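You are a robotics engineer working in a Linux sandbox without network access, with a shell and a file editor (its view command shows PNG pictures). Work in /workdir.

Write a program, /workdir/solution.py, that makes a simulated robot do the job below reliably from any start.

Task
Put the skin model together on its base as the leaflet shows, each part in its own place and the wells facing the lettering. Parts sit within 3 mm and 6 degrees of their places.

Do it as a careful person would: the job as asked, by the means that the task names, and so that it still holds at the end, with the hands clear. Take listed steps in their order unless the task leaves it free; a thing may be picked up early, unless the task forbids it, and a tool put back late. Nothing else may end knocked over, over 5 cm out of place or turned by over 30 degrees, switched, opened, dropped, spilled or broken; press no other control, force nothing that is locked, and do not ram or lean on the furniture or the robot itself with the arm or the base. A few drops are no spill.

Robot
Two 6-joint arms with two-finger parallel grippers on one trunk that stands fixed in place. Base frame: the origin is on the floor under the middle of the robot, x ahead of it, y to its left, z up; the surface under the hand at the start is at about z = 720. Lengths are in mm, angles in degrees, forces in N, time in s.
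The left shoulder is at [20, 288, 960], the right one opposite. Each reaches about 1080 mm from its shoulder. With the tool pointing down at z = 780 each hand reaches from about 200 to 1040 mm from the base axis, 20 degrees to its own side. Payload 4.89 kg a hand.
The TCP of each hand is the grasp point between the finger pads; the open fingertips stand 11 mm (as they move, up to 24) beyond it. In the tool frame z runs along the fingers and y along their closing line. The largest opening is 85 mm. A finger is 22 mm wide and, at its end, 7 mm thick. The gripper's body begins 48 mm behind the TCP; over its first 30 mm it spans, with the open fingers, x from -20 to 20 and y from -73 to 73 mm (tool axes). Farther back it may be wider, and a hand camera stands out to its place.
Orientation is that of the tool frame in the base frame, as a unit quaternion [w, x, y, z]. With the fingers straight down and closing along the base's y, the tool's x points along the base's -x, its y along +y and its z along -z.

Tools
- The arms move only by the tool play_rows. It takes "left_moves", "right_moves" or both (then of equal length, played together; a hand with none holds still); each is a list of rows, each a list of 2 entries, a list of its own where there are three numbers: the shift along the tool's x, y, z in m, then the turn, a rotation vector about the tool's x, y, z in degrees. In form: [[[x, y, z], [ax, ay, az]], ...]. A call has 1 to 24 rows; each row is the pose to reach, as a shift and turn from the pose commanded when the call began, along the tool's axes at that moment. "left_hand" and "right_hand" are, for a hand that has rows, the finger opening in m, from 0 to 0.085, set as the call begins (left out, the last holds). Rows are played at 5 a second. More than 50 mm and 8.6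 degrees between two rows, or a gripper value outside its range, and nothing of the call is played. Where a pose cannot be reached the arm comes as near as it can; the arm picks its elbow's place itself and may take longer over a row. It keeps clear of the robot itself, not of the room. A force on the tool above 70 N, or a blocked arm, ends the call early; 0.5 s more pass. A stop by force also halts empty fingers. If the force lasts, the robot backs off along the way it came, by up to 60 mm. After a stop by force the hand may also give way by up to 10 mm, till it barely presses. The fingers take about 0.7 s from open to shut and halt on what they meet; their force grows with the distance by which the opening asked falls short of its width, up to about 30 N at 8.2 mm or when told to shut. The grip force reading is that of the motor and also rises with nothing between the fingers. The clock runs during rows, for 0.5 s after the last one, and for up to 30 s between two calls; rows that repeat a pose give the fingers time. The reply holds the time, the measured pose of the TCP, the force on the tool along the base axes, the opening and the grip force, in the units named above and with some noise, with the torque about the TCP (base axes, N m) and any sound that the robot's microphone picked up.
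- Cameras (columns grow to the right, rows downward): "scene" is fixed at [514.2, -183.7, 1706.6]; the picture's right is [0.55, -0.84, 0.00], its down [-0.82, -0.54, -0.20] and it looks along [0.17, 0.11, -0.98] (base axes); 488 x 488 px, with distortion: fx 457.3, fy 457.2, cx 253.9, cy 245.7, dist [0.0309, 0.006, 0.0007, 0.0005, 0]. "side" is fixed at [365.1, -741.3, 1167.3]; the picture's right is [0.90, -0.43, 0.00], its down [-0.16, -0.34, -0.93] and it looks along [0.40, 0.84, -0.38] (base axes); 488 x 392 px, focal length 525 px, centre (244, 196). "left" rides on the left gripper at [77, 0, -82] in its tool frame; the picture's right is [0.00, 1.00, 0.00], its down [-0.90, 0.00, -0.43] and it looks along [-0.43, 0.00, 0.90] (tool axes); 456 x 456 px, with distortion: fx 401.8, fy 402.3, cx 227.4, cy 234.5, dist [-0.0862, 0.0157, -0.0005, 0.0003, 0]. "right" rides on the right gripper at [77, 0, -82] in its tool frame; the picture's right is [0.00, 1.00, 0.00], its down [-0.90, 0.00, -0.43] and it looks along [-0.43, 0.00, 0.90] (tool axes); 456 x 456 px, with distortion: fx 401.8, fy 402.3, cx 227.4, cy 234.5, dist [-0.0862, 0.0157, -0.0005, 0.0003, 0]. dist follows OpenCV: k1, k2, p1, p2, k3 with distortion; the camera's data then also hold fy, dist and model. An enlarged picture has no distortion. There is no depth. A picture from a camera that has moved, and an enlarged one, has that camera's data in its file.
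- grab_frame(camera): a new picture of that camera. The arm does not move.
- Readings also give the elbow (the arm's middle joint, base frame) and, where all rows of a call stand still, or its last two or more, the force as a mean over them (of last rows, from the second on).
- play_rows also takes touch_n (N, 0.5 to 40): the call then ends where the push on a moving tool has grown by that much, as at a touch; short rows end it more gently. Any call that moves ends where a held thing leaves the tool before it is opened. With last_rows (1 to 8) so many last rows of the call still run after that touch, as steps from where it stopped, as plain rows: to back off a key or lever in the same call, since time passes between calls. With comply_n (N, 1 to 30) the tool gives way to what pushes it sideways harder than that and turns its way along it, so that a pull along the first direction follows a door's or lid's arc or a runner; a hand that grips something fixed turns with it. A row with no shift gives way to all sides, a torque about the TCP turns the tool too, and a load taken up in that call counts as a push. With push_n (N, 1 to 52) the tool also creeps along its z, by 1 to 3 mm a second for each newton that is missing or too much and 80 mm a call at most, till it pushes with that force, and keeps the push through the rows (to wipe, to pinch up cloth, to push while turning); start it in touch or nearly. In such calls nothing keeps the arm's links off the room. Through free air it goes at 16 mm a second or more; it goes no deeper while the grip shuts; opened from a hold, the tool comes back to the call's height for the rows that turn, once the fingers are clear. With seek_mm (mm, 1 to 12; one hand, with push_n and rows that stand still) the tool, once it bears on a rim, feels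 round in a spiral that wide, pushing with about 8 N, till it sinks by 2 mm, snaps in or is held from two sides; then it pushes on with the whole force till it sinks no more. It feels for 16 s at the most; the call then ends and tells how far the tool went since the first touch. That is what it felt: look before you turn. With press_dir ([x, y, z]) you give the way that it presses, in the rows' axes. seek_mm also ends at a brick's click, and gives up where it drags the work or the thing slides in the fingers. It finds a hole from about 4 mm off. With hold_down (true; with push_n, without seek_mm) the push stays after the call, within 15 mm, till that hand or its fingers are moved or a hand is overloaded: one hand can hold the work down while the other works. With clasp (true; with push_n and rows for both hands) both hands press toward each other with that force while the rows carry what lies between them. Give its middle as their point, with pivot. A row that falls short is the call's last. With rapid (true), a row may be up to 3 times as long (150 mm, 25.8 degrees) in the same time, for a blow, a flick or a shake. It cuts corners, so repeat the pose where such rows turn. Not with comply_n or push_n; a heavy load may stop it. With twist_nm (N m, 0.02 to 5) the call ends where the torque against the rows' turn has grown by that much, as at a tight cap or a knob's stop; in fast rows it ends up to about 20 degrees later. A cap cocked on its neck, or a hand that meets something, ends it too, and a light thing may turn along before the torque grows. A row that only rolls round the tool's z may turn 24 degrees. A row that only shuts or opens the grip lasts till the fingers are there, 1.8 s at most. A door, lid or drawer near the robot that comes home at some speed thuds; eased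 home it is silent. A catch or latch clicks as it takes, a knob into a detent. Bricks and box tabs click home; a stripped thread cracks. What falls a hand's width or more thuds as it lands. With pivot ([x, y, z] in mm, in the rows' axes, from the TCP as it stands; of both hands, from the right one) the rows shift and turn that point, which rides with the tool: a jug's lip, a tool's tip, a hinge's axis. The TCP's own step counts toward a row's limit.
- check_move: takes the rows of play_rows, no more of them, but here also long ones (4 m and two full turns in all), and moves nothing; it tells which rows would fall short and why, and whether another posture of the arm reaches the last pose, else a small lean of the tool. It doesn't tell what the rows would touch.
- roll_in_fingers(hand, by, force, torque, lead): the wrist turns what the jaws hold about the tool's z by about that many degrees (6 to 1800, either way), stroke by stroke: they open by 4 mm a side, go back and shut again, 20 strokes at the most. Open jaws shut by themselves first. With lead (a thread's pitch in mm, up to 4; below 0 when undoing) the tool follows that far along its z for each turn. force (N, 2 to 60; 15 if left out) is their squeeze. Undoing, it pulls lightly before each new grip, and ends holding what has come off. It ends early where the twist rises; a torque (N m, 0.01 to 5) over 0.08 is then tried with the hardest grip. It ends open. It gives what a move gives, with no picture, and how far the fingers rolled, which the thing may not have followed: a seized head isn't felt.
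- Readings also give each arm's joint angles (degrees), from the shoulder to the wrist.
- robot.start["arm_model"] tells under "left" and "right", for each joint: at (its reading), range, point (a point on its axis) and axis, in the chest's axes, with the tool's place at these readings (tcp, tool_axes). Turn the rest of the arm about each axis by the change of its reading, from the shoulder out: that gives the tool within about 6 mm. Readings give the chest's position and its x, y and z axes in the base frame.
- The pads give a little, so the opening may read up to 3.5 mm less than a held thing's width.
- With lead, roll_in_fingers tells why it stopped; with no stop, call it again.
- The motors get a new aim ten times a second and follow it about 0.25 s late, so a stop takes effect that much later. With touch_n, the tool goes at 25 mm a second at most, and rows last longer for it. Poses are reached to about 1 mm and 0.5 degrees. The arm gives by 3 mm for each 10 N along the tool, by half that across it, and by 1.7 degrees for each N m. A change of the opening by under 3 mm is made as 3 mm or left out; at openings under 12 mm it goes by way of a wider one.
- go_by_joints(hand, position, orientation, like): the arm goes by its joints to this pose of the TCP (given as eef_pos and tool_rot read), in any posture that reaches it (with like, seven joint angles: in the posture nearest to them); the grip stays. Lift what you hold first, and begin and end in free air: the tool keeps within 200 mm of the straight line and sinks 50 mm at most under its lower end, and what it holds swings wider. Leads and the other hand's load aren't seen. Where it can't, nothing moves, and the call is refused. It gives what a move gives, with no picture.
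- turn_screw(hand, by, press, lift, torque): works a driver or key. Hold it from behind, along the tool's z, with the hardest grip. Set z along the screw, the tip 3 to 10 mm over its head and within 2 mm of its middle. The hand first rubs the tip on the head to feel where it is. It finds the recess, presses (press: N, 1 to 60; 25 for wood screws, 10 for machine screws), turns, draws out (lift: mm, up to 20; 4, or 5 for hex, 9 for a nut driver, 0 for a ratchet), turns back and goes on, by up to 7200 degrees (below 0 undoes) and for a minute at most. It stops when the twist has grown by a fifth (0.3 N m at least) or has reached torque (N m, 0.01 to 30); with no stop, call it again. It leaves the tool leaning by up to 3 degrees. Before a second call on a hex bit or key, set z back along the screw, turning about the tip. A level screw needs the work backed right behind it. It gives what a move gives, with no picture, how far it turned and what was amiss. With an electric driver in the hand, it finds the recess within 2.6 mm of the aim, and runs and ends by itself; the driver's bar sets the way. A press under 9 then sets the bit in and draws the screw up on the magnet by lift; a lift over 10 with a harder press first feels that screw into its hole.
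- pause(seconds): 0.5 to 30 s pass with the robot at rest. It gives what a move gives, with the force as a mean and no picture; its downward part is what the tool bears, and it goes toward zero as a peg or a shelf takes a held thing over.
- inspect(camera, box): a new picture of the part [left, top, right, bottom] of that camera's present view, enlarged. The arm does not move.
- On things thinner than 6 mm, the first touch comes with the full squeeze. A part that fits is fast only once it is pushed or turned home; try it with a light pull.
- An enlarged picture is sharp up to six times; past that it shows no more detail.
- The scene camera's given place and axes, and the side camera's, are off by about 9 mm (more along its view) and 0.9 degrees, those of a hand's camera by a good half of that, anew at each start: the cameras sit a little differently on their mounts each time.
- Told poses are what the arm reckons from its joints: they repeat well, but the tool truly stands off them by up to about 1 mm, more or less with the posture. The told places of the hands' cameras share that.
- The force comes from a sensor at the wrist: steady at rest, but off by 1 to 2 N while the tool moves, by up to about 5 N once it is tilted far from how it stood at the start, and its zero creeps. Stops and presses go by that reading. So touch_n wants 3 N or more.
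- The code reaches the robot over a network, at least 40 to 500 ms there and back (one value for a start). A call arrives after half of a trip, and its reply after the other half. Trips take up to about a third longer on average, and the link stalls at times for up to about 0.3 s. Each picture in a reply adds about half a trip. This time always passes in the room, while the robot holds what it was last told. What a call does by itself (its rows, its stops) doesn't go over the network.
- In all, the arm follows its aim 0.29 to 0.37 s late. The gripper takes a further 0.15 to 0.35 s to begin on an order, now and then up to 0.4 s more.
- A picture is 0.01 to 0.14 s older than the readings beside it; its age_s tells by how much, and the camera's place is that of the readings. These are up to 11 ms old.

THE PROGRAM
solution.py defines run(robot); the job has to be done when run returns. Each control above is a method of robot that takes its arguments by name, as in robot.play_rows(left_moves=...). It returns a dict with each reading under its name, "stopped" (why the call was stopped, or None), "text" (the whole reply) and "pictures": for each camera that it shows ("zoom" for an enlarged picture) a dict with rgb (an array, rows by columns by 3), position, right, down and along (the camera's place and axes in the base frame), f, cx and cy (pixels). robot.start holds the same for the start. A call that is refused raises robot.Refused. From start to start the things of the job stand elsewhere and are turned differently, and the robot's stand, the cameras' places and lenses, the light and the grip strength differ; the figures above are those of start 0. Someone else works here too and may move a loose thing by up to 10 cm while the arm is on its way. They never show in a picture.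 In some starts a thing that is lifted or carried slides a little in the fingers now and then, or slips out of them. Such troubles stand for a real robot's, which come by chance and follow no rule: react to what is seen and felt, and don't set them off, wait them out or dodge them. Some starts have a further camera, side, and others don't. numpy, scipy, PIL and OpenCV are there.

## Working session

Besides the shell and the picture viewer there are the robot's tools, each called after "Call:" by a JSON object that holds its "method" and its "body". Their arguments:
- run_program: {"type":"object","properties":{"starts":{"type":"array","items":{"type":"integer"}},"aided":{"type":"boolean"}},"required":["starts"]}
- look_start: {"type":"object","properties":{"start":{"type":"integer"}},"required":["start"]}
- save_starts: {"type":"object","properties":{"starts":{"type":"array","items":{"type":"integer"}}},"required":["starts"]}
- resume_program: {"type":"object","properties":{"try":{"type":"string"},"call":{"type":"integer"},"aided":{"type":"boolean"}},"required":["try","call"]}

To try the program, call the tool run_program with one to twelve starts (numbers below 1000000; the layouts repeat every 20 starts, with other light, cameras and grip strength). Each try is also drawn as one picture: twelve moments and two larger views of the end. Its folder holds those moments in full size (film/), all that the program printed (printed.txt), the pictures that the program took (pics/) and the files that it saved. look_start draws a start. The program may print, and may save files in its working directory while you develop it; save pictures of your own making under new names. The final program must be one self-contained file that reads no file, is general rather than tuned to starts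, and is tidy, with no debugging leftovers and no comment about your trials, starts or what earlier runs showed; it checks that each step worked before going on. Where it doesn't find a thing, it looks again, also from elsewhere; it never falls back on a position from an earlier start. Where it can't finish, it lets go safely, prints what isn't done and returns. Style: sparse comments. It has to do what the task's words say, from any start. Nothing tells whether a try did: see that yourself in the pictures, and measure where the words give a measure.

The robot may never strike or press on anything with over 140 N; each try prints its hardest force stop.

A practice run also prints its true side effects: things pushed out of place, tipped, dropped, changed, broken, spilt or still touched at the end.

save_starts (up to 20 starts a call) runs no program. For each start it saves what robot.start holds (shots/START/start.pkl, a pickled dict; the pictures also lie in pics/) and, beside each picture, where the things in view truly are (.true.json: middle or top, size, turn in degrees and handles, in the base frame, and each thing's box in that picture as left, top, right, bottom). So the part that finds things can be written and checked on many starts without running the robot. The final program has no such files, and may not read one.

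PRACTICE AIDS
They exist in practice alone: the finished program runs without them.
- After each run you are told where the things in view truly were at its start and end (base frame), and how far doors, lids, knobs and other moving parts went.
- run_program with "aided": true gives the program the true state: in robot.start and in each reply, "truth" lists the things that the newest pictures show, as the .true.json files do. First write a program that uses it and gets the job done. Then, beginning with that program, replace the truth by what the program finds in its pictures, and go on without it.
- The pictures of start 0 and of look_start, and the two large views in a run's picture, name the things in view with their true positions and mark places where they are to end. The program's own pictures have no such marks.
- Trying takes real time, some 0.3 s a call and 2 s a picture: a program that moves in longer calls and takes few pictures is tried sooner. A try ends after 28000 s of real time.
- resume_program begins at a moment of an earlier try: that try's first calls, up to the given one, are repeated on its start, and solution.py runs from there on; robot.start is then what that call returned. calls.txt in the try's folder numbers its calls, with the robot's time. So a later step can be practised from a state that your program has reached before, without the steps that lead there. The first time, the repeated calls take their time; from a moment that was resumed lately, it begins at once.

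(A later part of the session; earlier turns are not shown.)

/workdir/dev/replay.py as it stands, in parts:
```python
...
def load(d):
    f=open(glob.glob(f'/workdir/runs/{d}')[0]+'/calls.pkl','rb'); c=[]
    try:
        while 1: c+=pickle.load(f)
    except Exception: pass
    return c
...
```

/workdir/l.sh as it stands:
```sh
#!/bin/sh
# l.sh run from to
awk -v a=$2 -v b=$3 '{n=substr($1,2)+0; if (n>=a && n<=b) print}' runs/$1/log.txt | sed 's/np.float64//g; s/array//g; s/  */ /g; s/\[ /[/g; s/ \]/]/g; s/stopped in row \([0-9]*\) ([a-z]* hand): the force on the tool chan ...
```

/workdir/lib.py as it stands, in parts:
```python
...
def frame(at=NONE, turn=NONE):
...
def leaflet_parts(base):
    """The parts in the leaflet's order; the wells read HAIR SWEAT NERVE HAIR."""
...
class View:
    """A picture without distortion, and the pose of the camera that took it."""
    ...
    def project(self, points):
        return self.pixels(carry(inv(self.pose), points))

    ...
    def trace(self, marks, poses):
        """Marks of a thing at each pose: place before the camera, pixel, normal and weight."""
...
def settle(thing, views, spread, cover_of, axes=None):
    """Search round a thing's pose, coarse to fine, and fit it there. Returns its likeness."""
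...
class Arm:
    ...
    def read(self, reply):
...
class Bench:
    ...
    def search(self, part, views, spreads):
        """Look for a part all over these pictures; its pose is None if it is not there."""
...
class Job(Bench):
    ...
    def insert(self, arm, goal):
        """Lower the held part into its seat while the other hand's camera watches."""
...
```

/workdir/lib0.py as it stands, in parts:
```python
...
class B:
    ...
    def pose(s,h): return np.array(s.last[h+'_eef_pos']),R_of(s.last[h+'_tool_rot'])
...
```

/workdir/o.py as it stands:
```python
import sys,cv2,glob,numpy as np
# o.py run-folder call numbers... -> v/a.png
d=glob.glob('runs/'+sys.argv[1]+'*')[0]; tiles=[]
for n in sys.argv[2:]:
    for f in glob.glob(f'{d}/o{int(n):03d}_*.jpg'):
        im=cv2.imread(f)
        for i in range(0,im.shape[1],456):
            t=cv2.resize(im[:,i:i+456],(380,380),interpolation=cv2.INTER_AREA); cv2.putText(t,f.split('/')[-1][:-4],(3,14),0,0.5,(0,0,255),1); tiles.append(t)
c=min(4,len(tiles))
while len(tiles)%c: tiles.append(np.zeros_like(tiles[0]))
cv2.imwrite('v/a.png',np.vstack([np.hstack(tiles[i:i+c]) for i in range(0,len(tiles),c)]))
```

View /workdir/v/a.png

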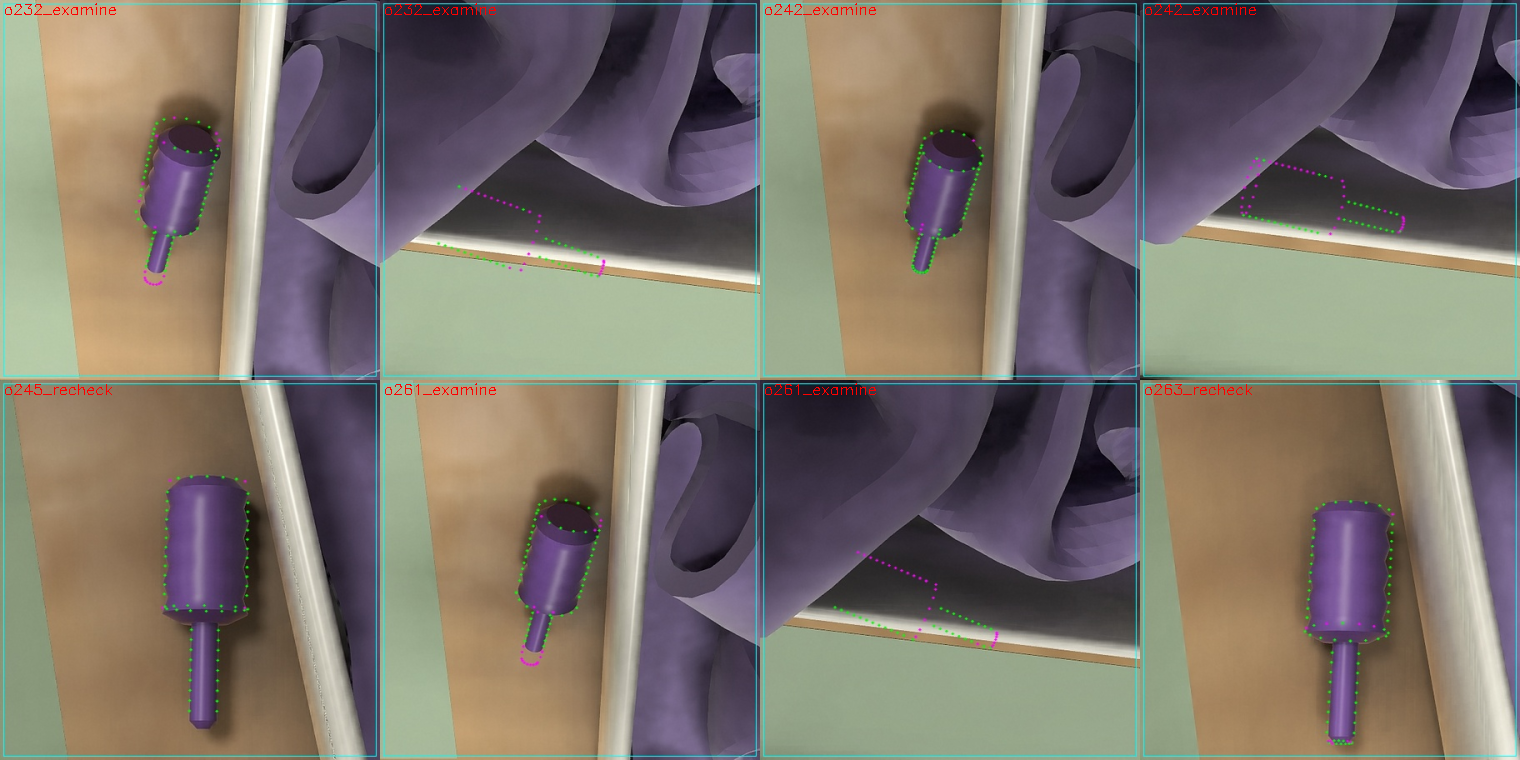

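View /workdir/runs/017_start69/film.png

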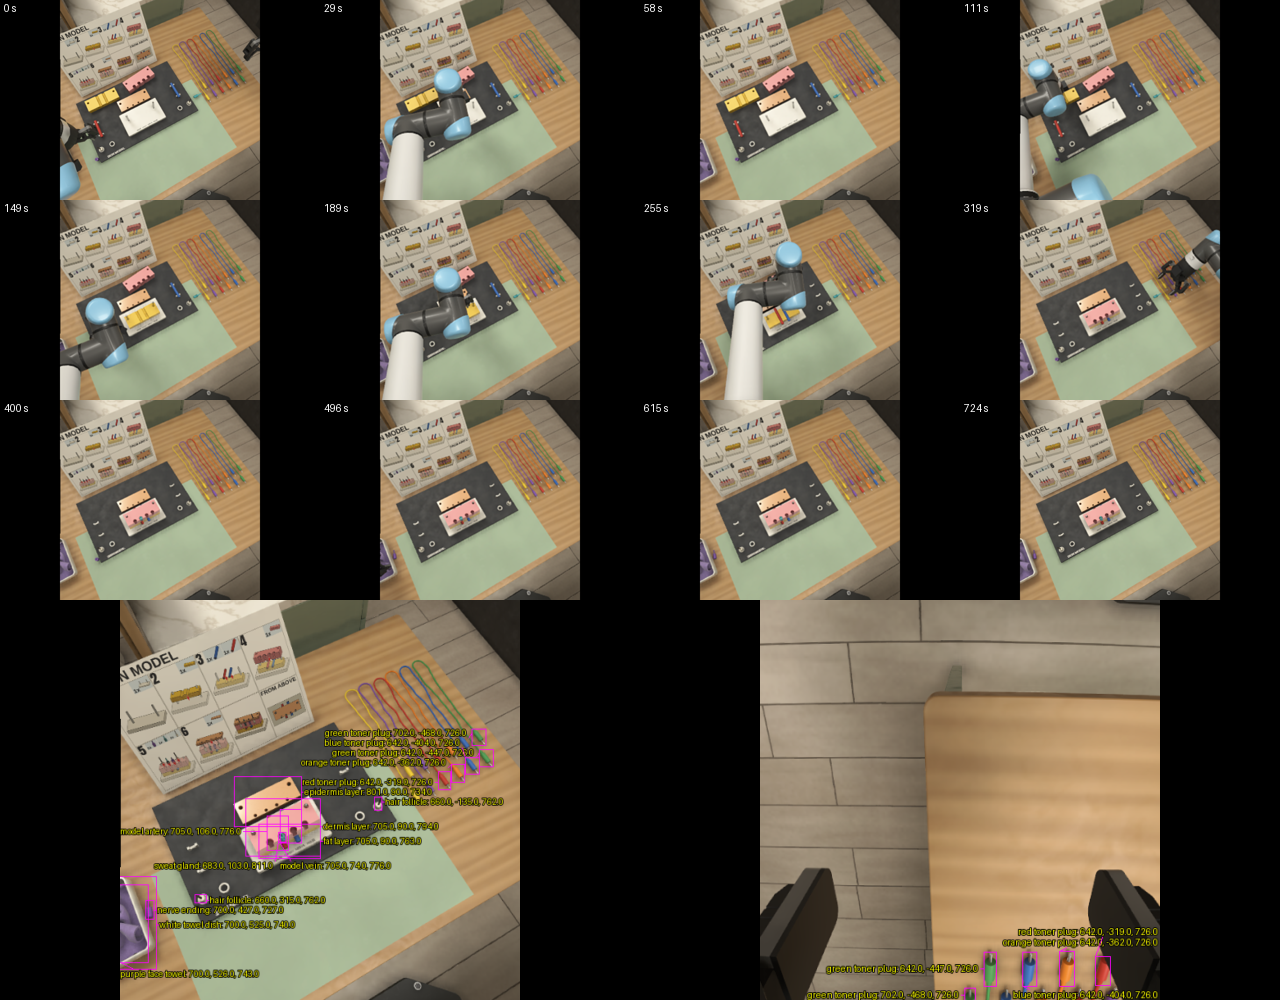

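```bash
cd /workdir && ./l.sh 017_start62 158 250 | cut -c1-150 | grep -v "model dermis"; python3 o.py 017_start62 173 176 190 198; python3 - <<'E'
import json,glob
seen={}
for f in glob.glob('/workdir/shots/*/pics/*.true.json')+glob.glob('/workdir/shots/*/*.true.json'):
    d=json.load(open(f)); d=d if isinstance(d,list) else d.get('things',d)
    for t in d:
        if t['name'] not in seen: seen[t['name']]=t
for k,t in seen.items():
    if 'dish' in k or 'towel' in k or 'yellow' in k or 'mat' in k: print(t)
print(list(seen))
E
```

```text
[158 314s] examine sweat gland 0.81 at [655 -246.1 741.9] moved [-0.3 0.3 1.7] z-axis [1.2 -0.2] 
[160 318s] examine sweat gland 0.88 at [655.2 -246.1 743.5] moved [0.3 -0 1.6] z-axis [0.4 -0.] 
[160 318s] plan_to_seat sweat gland 0.6 right grip [0 0 49.7] open 15.3 pick [0 0.4] 30 place [0 0.] 90 at [682.4 53.9 791.9] cpu 0.1
[163 323s] recheck sweat gland 0.84 at [655.5 -245.7 742.9] moved [0.3 0.5 0.] z-axis [0.4 -0.] 
[166 329s] play right [655.4, -245.7, 768.7] F [-0.4, -0.1, 0.9] w 15.7 
[167 331s] play right [655.5, -245.8, 768.8] F [-0.3, -0.2, 0.2] w 4.3 
[173 342s] check_load sweat gland 0.63 at [681.6 53.7 860.8] moved [0.3 -1.3 2.8] z-axis [0.2 0.8] 
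[173 342s] check_load sweat gland 0.66 at [681.7 53.6 860.7] moved [0.5 -1.5 2.7] z-axis [0.8 0.4] 
[173 342s] check_load sweat gland 0.68 at [681.9 50.1 879.5] moved [0.7 -5 21.5] z-axis [0.8 6.2] 
[176 345s] check_load sweat gland 0.48 at [682.6 54.1 847.7] moved [0 -1.2 -6.6] z-axis [-0.7 -2.2] 
[176 345s] check_load sweat gland 0.57 at [682.8 52.1 847.6] moved [0.2 -3.1 -6.7] z-axis [-1.4 -8.6] 
[176 345s] check_load sweat gland 0.49 at [682.2 52.3 847.2] moved [-0.4 -3 -7.1] z-axis [0.3 -8.1] 
[177 348s] play right [682.0, 63.3, 859.0] F [0.2, 0.2, 2.8] w 4.3 TOUCH4
[180 350s] check_load sweat gland 0.67 at [682 54.1 857.] moved [0.1 0.5 5.1] z-axis [-0.4 0.7] 
[180 350s] check_load sweat gland 0.79 at [682 53.2 858.1] moved [0.1 -0.5 6.2] z-axis [-0.6 -0.6] 
[182 354s] play right [682.0, 63.9, 859.2] F [-0.5, 0.0, 3.7] w 4.3 TOUCH3
[185 355s] check_load sweat gland 0.66 at [682 55.7 858.4] moved [0.1 1.1 0.1] z-axis [0.6 2.6] 
[185 355s] check_load sweat gland 0.71 at [682 54.6 858.6] moved [0.1 -0 0.3] z-axis [0.6 0.4] 
[185 355s] check_load sweat gland 0.69 at [682 55 858.6] moved [0.1 0.3 0.3] z-axis [0.7 1.5] 
[187 360s] play right [683.1, 63.4, 859.1] F [-0.8, -0.2, 4.0] w 4.3 TOUCH3
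[190 361s] check_load sweat gland 0.68 at [682.6 52.9 858.3] moved [0.1 -1 -0.1] z-axis [-0.1 -1.5] 
[190 361s] check_load sweat gland 0.70 at [682.5 54.6 858.4] moved [-0 0.7 -0.1] z-axis [0.5 -0.] 
[190 361s] check_load sweat gland 0.69 at [682.6 53.7 857.6] moved [0.1 -0.2 -0.9] z-axis [0.6 -14.] 
[192 366s] play right [680.5, 63.2, 858.9] F [-0.4, 0.0, 4.1] w 4.3 TOUCH2
[195 367s] check_load sweat gland 0.68 at [680 53.4 858.3] moved [0 -1 -0.1] z-axis [0.1 -1.3] 
[195 367s] check_load sweat gland 0.68 at [680 54.1 858.2] moved [0 -0.3 -0.2] z-axis [0.4 0.5] 
[195 367s] check_load sweat gland 0.66 at [680 54.6 858.2] moved [0 0.1 -0.2] z-axis [0.4 1.6] 
[198 370s] check_load sweat gland 0.68 at [682.3 57.4 855.4] moved [0 2.1 -0.2] z-axis [-0.6 1.3] 
[198 370s] check_load sweat gland 0.65 at [682.2 57.9 855.4] moved [-0 2.5 -0.2] z-axis [-0.5 3.7] 
[198 370s] check_load sweat gland 0.73 at [682.3 55.8 853.6] moved [0 0.5 -1.9] z-axis [-0.4 -17.6] 
[199 373s] play right [683.2, 68.5, 859.2] F [1.1, 0.7, 3.2] w 4.3 TOUCH3
[202 374s] check_load sweat gland 0.73 at [683.4 58 857.7] moved [0 -0.4 -0.] z-axis [-0.4 -15.] 
[202 374s] check_load sweat gland 0.73 at [683.4 58.2 857.8] moved [0 -0.1 0.1] z-axis [-0.4 -14.5] 
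[202 374s] check_load sweat gland 0.75 at [683.3 58.2 858.] moved [-0.1 -0.2 0.2] z-axis [-0 -14.3] 
[205 378s] check_load sweat gland 0.76 at [682.1 58.3 848.] moved [-0 1.5 -5.] z-axis [-0.1 6.1] 
[206 380s] play right [683.1, 63.1, 856.0] F [-1.0, 0.5, 3.8] w 4.3 TOUCH4
[206 380s] SETBACK the sweat gland does not go into its place
[210 394s] play right [492.1, 45.0, 766.4] F [-0.6, 0.8, 0.9] w 4.3 TOUCH20
[215 402s] seek_base base 0.83 at [705 39.9 738.9] moved [-1 7.9 -0.] z-axis [-0 0.] 
[221 402s] search sweat gland (([478.1, 39.3, 746.1]), (1.0)) cpu 2.0
[224 413s] examine sweat gland 0.63 at [477.1 38.9 744.9] moved [-1 -0.4 -1.2] z-axis [2.8 -0.] 
[224 413s] examine sweat gland 0.61 at [476.5 38.9 746.9] moved [-1.6 -0.4 0.8] z-axis [0.6 0.] 
[227 419s] examine sweat gland 0.71 at [478.4 39 742.] moved [1.4 0 -2.9] z-axis [0.5 -0.1] 
[227 419s] examine sweat gland 0.69 at [478.5 39 744.4] moved [1.4 0 -0.5] z-axis [0.5 -0.2] 
[227 419s] plan_to_seat sweat gland 0.6 left grip [0 0 49.7] open 15.3 pick [0.1 0.5] -15 place [0 -0.] -90 at [682.4 53.9 791.9] cpu 0.0
[230 424s] recheck sweat gland 0.74 at [478.7 38.5 742.9] moved [0.3 -0.4 0.] z-axis [0.5 -0.1] 
[230 424s] recheck sweat gland 0.74 at [478.7 38.5 742.9] moved [0.3 -0.4 0.] z-axis [0.5 -0.1] 
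[233 431s] play left [479.2, 38.7, 770.2] F [0.4, -0.3, 0.5] w 14.9 
[234 433s] play left [479.3, 38.7, 770.3] F [0.4, -0.2, 0.4] w 4.3 
[240 443s] check_load sweat gland 0.75 at [682.6 54.1 860.] moved [0.6 0.4 1.4] z-axis [0.5 -0.2] 
[242 449s] play left [682.7, 53.6, 838.5] F [-0.2, 0.0, 0.7] w 4.3 TOUCH9
[248 456s] confirm sweat gland 0.84 at [682.2 53.4 810.8] moved [-0.2 -0.5 -0.1] z-axis [0.3 0.] 
[249 460s] advance sweat gland done=True (([0., 0., 0.]), (2.2221100892750058e-18)) cpu 5.9
{'name': 'yellow toner plug', 'centre': [642.0, -334.0, 726.0], 'size': [12.0, 12.0, 52.0], 'yaw': 90.0, 'tilt': 90, 'foot_top_z': [720.0, 732.0], 'box': [319, 205, 342, 212]}
{'name': 'purple face towel', 'centre': [700.0, 476.0, 743.0], 'corners': [[772.0, 543.0, 736.0], [628.0, 554.0, 728.0], [622.0, 397.0, 739.0], [768.0, 398.0, 741.0]], 'top_z': 779.0, 'own_corners': [[628.0, 554.0, 728.0], [622.0, 397.0, 739.0], [764.0, 405.0, 753.0], [716.0, 532.0, 763.0]], 'lies_open': 0.29, 'box': [44, 214, 125, 241]}
{'name': 'white towel dish', 'centre': [700.0, 475.0, 740.0], 'size': [170.0, 170.0, 40.0], 'yaw': -90.0, 'tilt': 0, 'foot_top_z': [720.0, 760.0], 'box': [33, 213, 136, 259]}
{'name': 'yellow toner lead', 'centre': [843.0, -344.0, 722.0], 'corners': [[983.0, -331.0, 722.0], [666.0, -334.0, 726.0], [666.0, -334.0, 726.0], [986.0, -357.0, 722.0]], 'top_z': 726.0, 'box': [194, 170, 307, 191]}
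['fat layer', 'dermis layer', 'epidermis layer', 'model artery', 'model vein', 'hair follicle', 'sweat gland', 'nerve ending', 'yellow toner plug', 'purple toner plug', 'red toner plug', 'orange toner plug', 'skin model base', 'purple face towel', 'white towel dish', 'parts board', 'blue toner plug', 'yellow toner lead']
```

View /workdir/v/a.png

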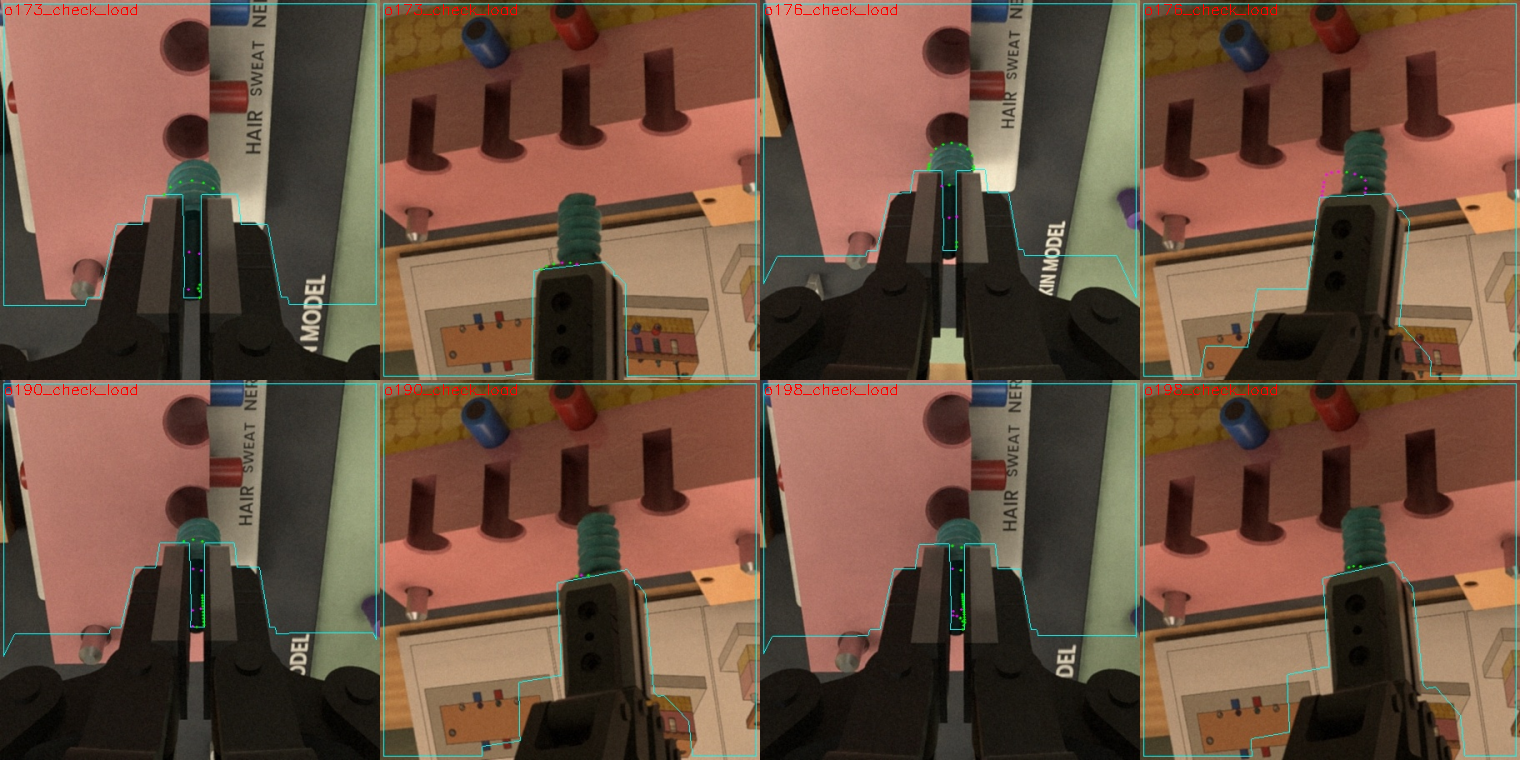

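```bash
cd /workdir && cat dev/util.py; cat > dev/t_col.py <<'E'
import sys,pickle,glob,re; sys.path.insert(0,'/workdir')
from lib import *
np.set_printoptions(precision=2,suppress=True,linewidth=200)
def calls(d):
    f=open(d+'/calls.pkl','rb')
    while 1:
        try: yield pickle.load(f)[0]
        except EOFError: return
def hsv(c): 
    h=cv2.cvtColor(np.float32(c)[None,None],cv2.COLOR_RGB2HSV)[0,0]; return '%3.0f/%.2f/%3.0f'%tuple(h)
parts={p.name:p for p in leaflet_parts(None)}
for d in sorted(sum((glob.glob(f'/workdir/runs/{a}*') for a in sys.argv[1:]),[])):
    L=open(d+'/log.txt').read()
    m=re.search(r'calibrate \[(.*?)\]',L); by=float(m[1].split()[1])
    want={}
    for nm in ('sweat gland','nerve ending','left hair'):
        m=re.search(r'\[(\d+) \d+s\]\s+examine %s [\d.]+ at \[(.*?)\].*z-axis \[(.*?)\]'%nm,L)
        if m and np.abs(np.array(m[3].split(),float)).max()<10: want[int(m[1])]=(nm,np.array(m[2].split(),float))
    wb={}; out=[]
    for i,(name,kw,r) in enumerate(calls(d)):
        if name!='inspect': continue
        cam=kw['camera']
        if i<45 and cam!='scene' and len(wb.get(cam,[]))<5:
            v=View(r['pictures']['zoom'])
            g=lambda pts: np.median(v.at(v.rgb,v.project(np.array(pts))),axis=0)
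            wb.setdefault(cam,[]).append([g([(705+x,by+y,750) for x in (-20,0,30) for y in range(-45,46,10)]),g([(705+x,by+y,728) for x in range(-50,51,10) for y in (-108,108)])])
        if i in want:
            nm,at=want[i]; p=parts[nm]; p.pose=frame(at-p.shape.middle); v=View(r['pictures']['zoom'])
            s=settle(p,[v],(6,6,.1,.1,.1,1),lambda t:np.empty((0,5,3)))
            col,marks=list(p.shape.paint.items())[0]; marks=marks[marks[:,13]>0]
            c=np.median(v.at(v.rgb,v.trace(marks,p.pose[None])[1][0]),axis=0)
            w,b=np.median(wb[cam],axis=0)
            out.append(f'{nm[:5]} {s:.2f} {hsv(c)} {hsv(c/w*w.mean())[:8]} {hsv(c/b*b.mean())[:8]}')
    w,b=np.median(wb['right'],axis=0)
    print(d[-7:],w.astype(int),b.astype(int),' | '.join(out))
E
python3 dev/t_col.py 016 017
```

```text
import glob,pickle,re,sys,time,cv2,numpy as np
sys.path.insert(0,'/workdir')
from lib import *
np.set_printoptions(precision=2,suppress=True,linewidth=200)
def logs(only=None):
    fs=sorted(glob.glob('/workdir/runs/0[01][901]_start*/log.pkl'),key=lambda f:int(re.search(r'start(\d+)',f)[1]))
    for f in fs:
        s=int(re.search(r'start(\d+)',f)[1])
        if not only or s in only: yield s,pickle.load(open(f,'rb'))
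def truth(log):
    T={}
    for k,r in log.items():
        for t in r.get('truth',[]): T[(t['name'],tuple(t['centre']))]=t
    return list(T.values())
def draw(view,things,cover_of=None,k=2):
    im=cv2.resize(view.rgb.astype(np.uint8)[:,:,::-1],None,fx=k,fy=k,interpolation=cv2.INTER_CUBIC)
    m=cv2.resize(view.clear,None,fx=k,fy=k,interpolation=cv2.INTER_NEAREST)
    cv2.drawContours(im,cv2.findContours(m,cv2.RETR_LIST,cv2.CHAIN_APPROX_SIMPLE)[0],-1,(255,255,0),1)
    for t in things:
        if t.pose is None: continue
        cover=cover_of(t) if cover_of else np.empty((0,5,3))
        pts,_,miss,w=misfit(t,view,0.9,cover)
        if not len(pts): continue
        for p,m in zip(view.project(pts),miss):
            cv2.circle(im,tuple(np.int32(((p+0.5)*k-0.5)*8)),8,(0,255,0) if np.isfinite(m) else (255,0,255),-1,cv2.LINE_AA,3)
    return im
def sheet(ims,cols,path,size=None):
    size=size or max(i.shape[0] for i in ims)
    ims=[cv2.resize(i,(size,size),interpolation=cv2.INTER_AREA) for i in ims]
    while len(ims)%cols: ims.append(np.zeros_like(ims[0]))
    cv2.imwrite(path,np.vstack([np.hstack(ims[i:i+cols]) for i in range(0,len(ims),cols)]))
def handview(r,side):
    v=View(r['pictures']['zoom']); tool,w=r['tools'][side]
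    v.blind(boxes(tool,finger_blocks(w))); return v
start12 [182 174 155] [88 84 76] sweat 0.91 168/0.46/ 96 182/0.49 180/0.48 | nerve 0.86 303/0.32/ 63 270/0.38 271/0.36 | left  0.80  43/0.29/ 96  46/0.17  47/0.18
start13 [195 193 192] [69 63 82] sweat 0.88 181/0.53/117 182/0.54 156/0.56 | nerve 0.82 275/0.44/ 81 268/0.47 276/0.42 | left  0.82  39/0.16/102  41/0.14  65/0.31
start15 [212 187 162] [88 78 66] sweat 0.87 163/0.42/108 182/0.49 185/0.50 | nerve 0.93 291/0.42/ 84 270/0.48 269/0.46 | left  0.78  33/0.36/104  43/0.15  38/0.14
start18 [208 166 141] [70 55 48] sweat 0.68 141/0.32/ 63 172/0.45 168/0.46 | nerve 0.85 281/0.31/ 62 263/0.38 263/0.38 | left  0.78  29/0.43/119  49/0.16  56/0.18
_start6 [219 202 178] [81 75 65] 
_start8 [230 223 209] [104 101  93] sweat 0.91 161/0.43/ 82 170/0.44 173/0.44 | nerve 0.88 305/0.36/ 64 287/0.38 295/0.36 | left  0.87  42/0.21/124  50/0.11  46/0.16
start60 [233 235 229] [120 119 117] sweat 0.93 174/0.44/ 86 177/0.44 176/0.44 | nerve 0.87 263/0.41/ 83 263/0.40 264/0.40 | left  0.79  43/0.14/162  37/0.13  41/0.12
start61 [233 220 201] [80 75 71] sweat 0.88 170/0.46/138 181/0.50 177/0.50 | nerve 0.94 276/0.45/109 267/0.48 266/0.47 | left  0.88  39/0.21/144  43/0.13  58/0.13
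start62 [204 190 165] [99 91 79] sweat 0.81 153/0.44/ 61 170/0.48 171/0.48 | nerve 0.79 324/0.27/ 56 260/0.34 258/0.33 | left  0.81  32/0.39/118  37/0.11  45/0.11
start63 [232 218 197] [69 64 58] sweat 0.91 168/0.44/110 180/0.47 179/0.48 | nerve 0.81 292/0.35/ 69 274/0.40 273/0.41 | left  0.82  34/0.23/201  35/0.10  34/0.09
start64 [241 212 187] [87 77 71] sweat 0.81 154/0.38/ 74 174/0.45 168/0.45 | nerve 0.85 287/0.29/ 62 269/0.35 273/0.34 | left  0.84  32/0.35/116  42/0.16  44/0.21
start65 [219 203 185] [113 104  96] sweat 0.89 170/0.46/119 182/0.51 180/0.51 | nerve 0.91 298/0.31/ 99 296/0.32 264/0.40 | left  0.77  34/0.27/147  39/0.13  45/0.14
start66 [250 225 190] [126 113  96] sweat 0.84 159/0.42/102 181/0.48 180/0.49 | nerve 0.89 293/0.29/ 58 266/0.37 265/0.38 | left  0.81  39/0.37/104  48/0.17  50/0.17
start67 [184 174 154] [89 85 75] sweat 0.92 166/0.44/ 68 181/0.48 182/0.47 | nerve 0.85 283/0.35/ 84 265/0.41 263/0.42 | left  0.81  38/0.24/182  46/0.09  45/0.07
start68 [233 224 202] [132 127 116] sweat 0.88 164/0.44/ 87 177/0.46 176/0.46 | nerve 0.88 307/0.37/ 67 291/0.38 285/0.41 | left  0.88  37/0.26/130  41/0.18  37/0.14
start69 [175 173 162] [81 80 74] nerve 0.91 270/0.34/ 64 263/0.39 265/0.38
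start70 [211 200 183] [70 69 64] sweat 0.88 165/0.45/ 71 177/0.48 174/0.46 | nerve 0.91 280/0.33/ 72 266/0.39 264/0.40 | left  0.84  42/0.27/106  48/0.16  41/0.20
start71 [255 255 254] [154 143 133] sweat 0.84 169/0.40/187 169/0.40 180/0.44 | nerve 0.88 291/0.33/ 84 280/0.37 271/0.39 | left  0.86  38/0.26/138  38/0.19  48/0.13
```

```bash
cd /workdir && python3 - <<'E'
import json,glob,cv2,numpy as np
c=[]
for f in glob.glob('/workdir/shots/*/pics/*.true.json'):
    d=json.load(open(f)); d=d if isinstance(d,list) else d.get('things',d)
    for t in d:
        if 'dish' in t['name']:
            b=t['box']
            if min(b)>0 and max(b)<450: c.append(((b[2]-b[0])*(b[3]-b[1]),f,b))
c.sort(reverse=True); ims=[]
for _,f,b in c[:3]:
    print(f,b); im=cv2.imread(f.replace('.true.json','.png')); ims.append(cv2.resize(im[max(0,b[1]-15):b[3]+15,max(0,b[0]-15):b[2]+15],(480,480),interpolation=cv2.INTER_CUBIC))
cv2.imwrite('v/a.png',np.hstack(ims)); print(len(c),[x[1].split('/')[3]+x[1].split('_')[-1][:4] for x in c])
E
```

```text
Traceback (most recent call last):
  File "<stdin>", line 7, in <module>
KeyError: 'box'
```

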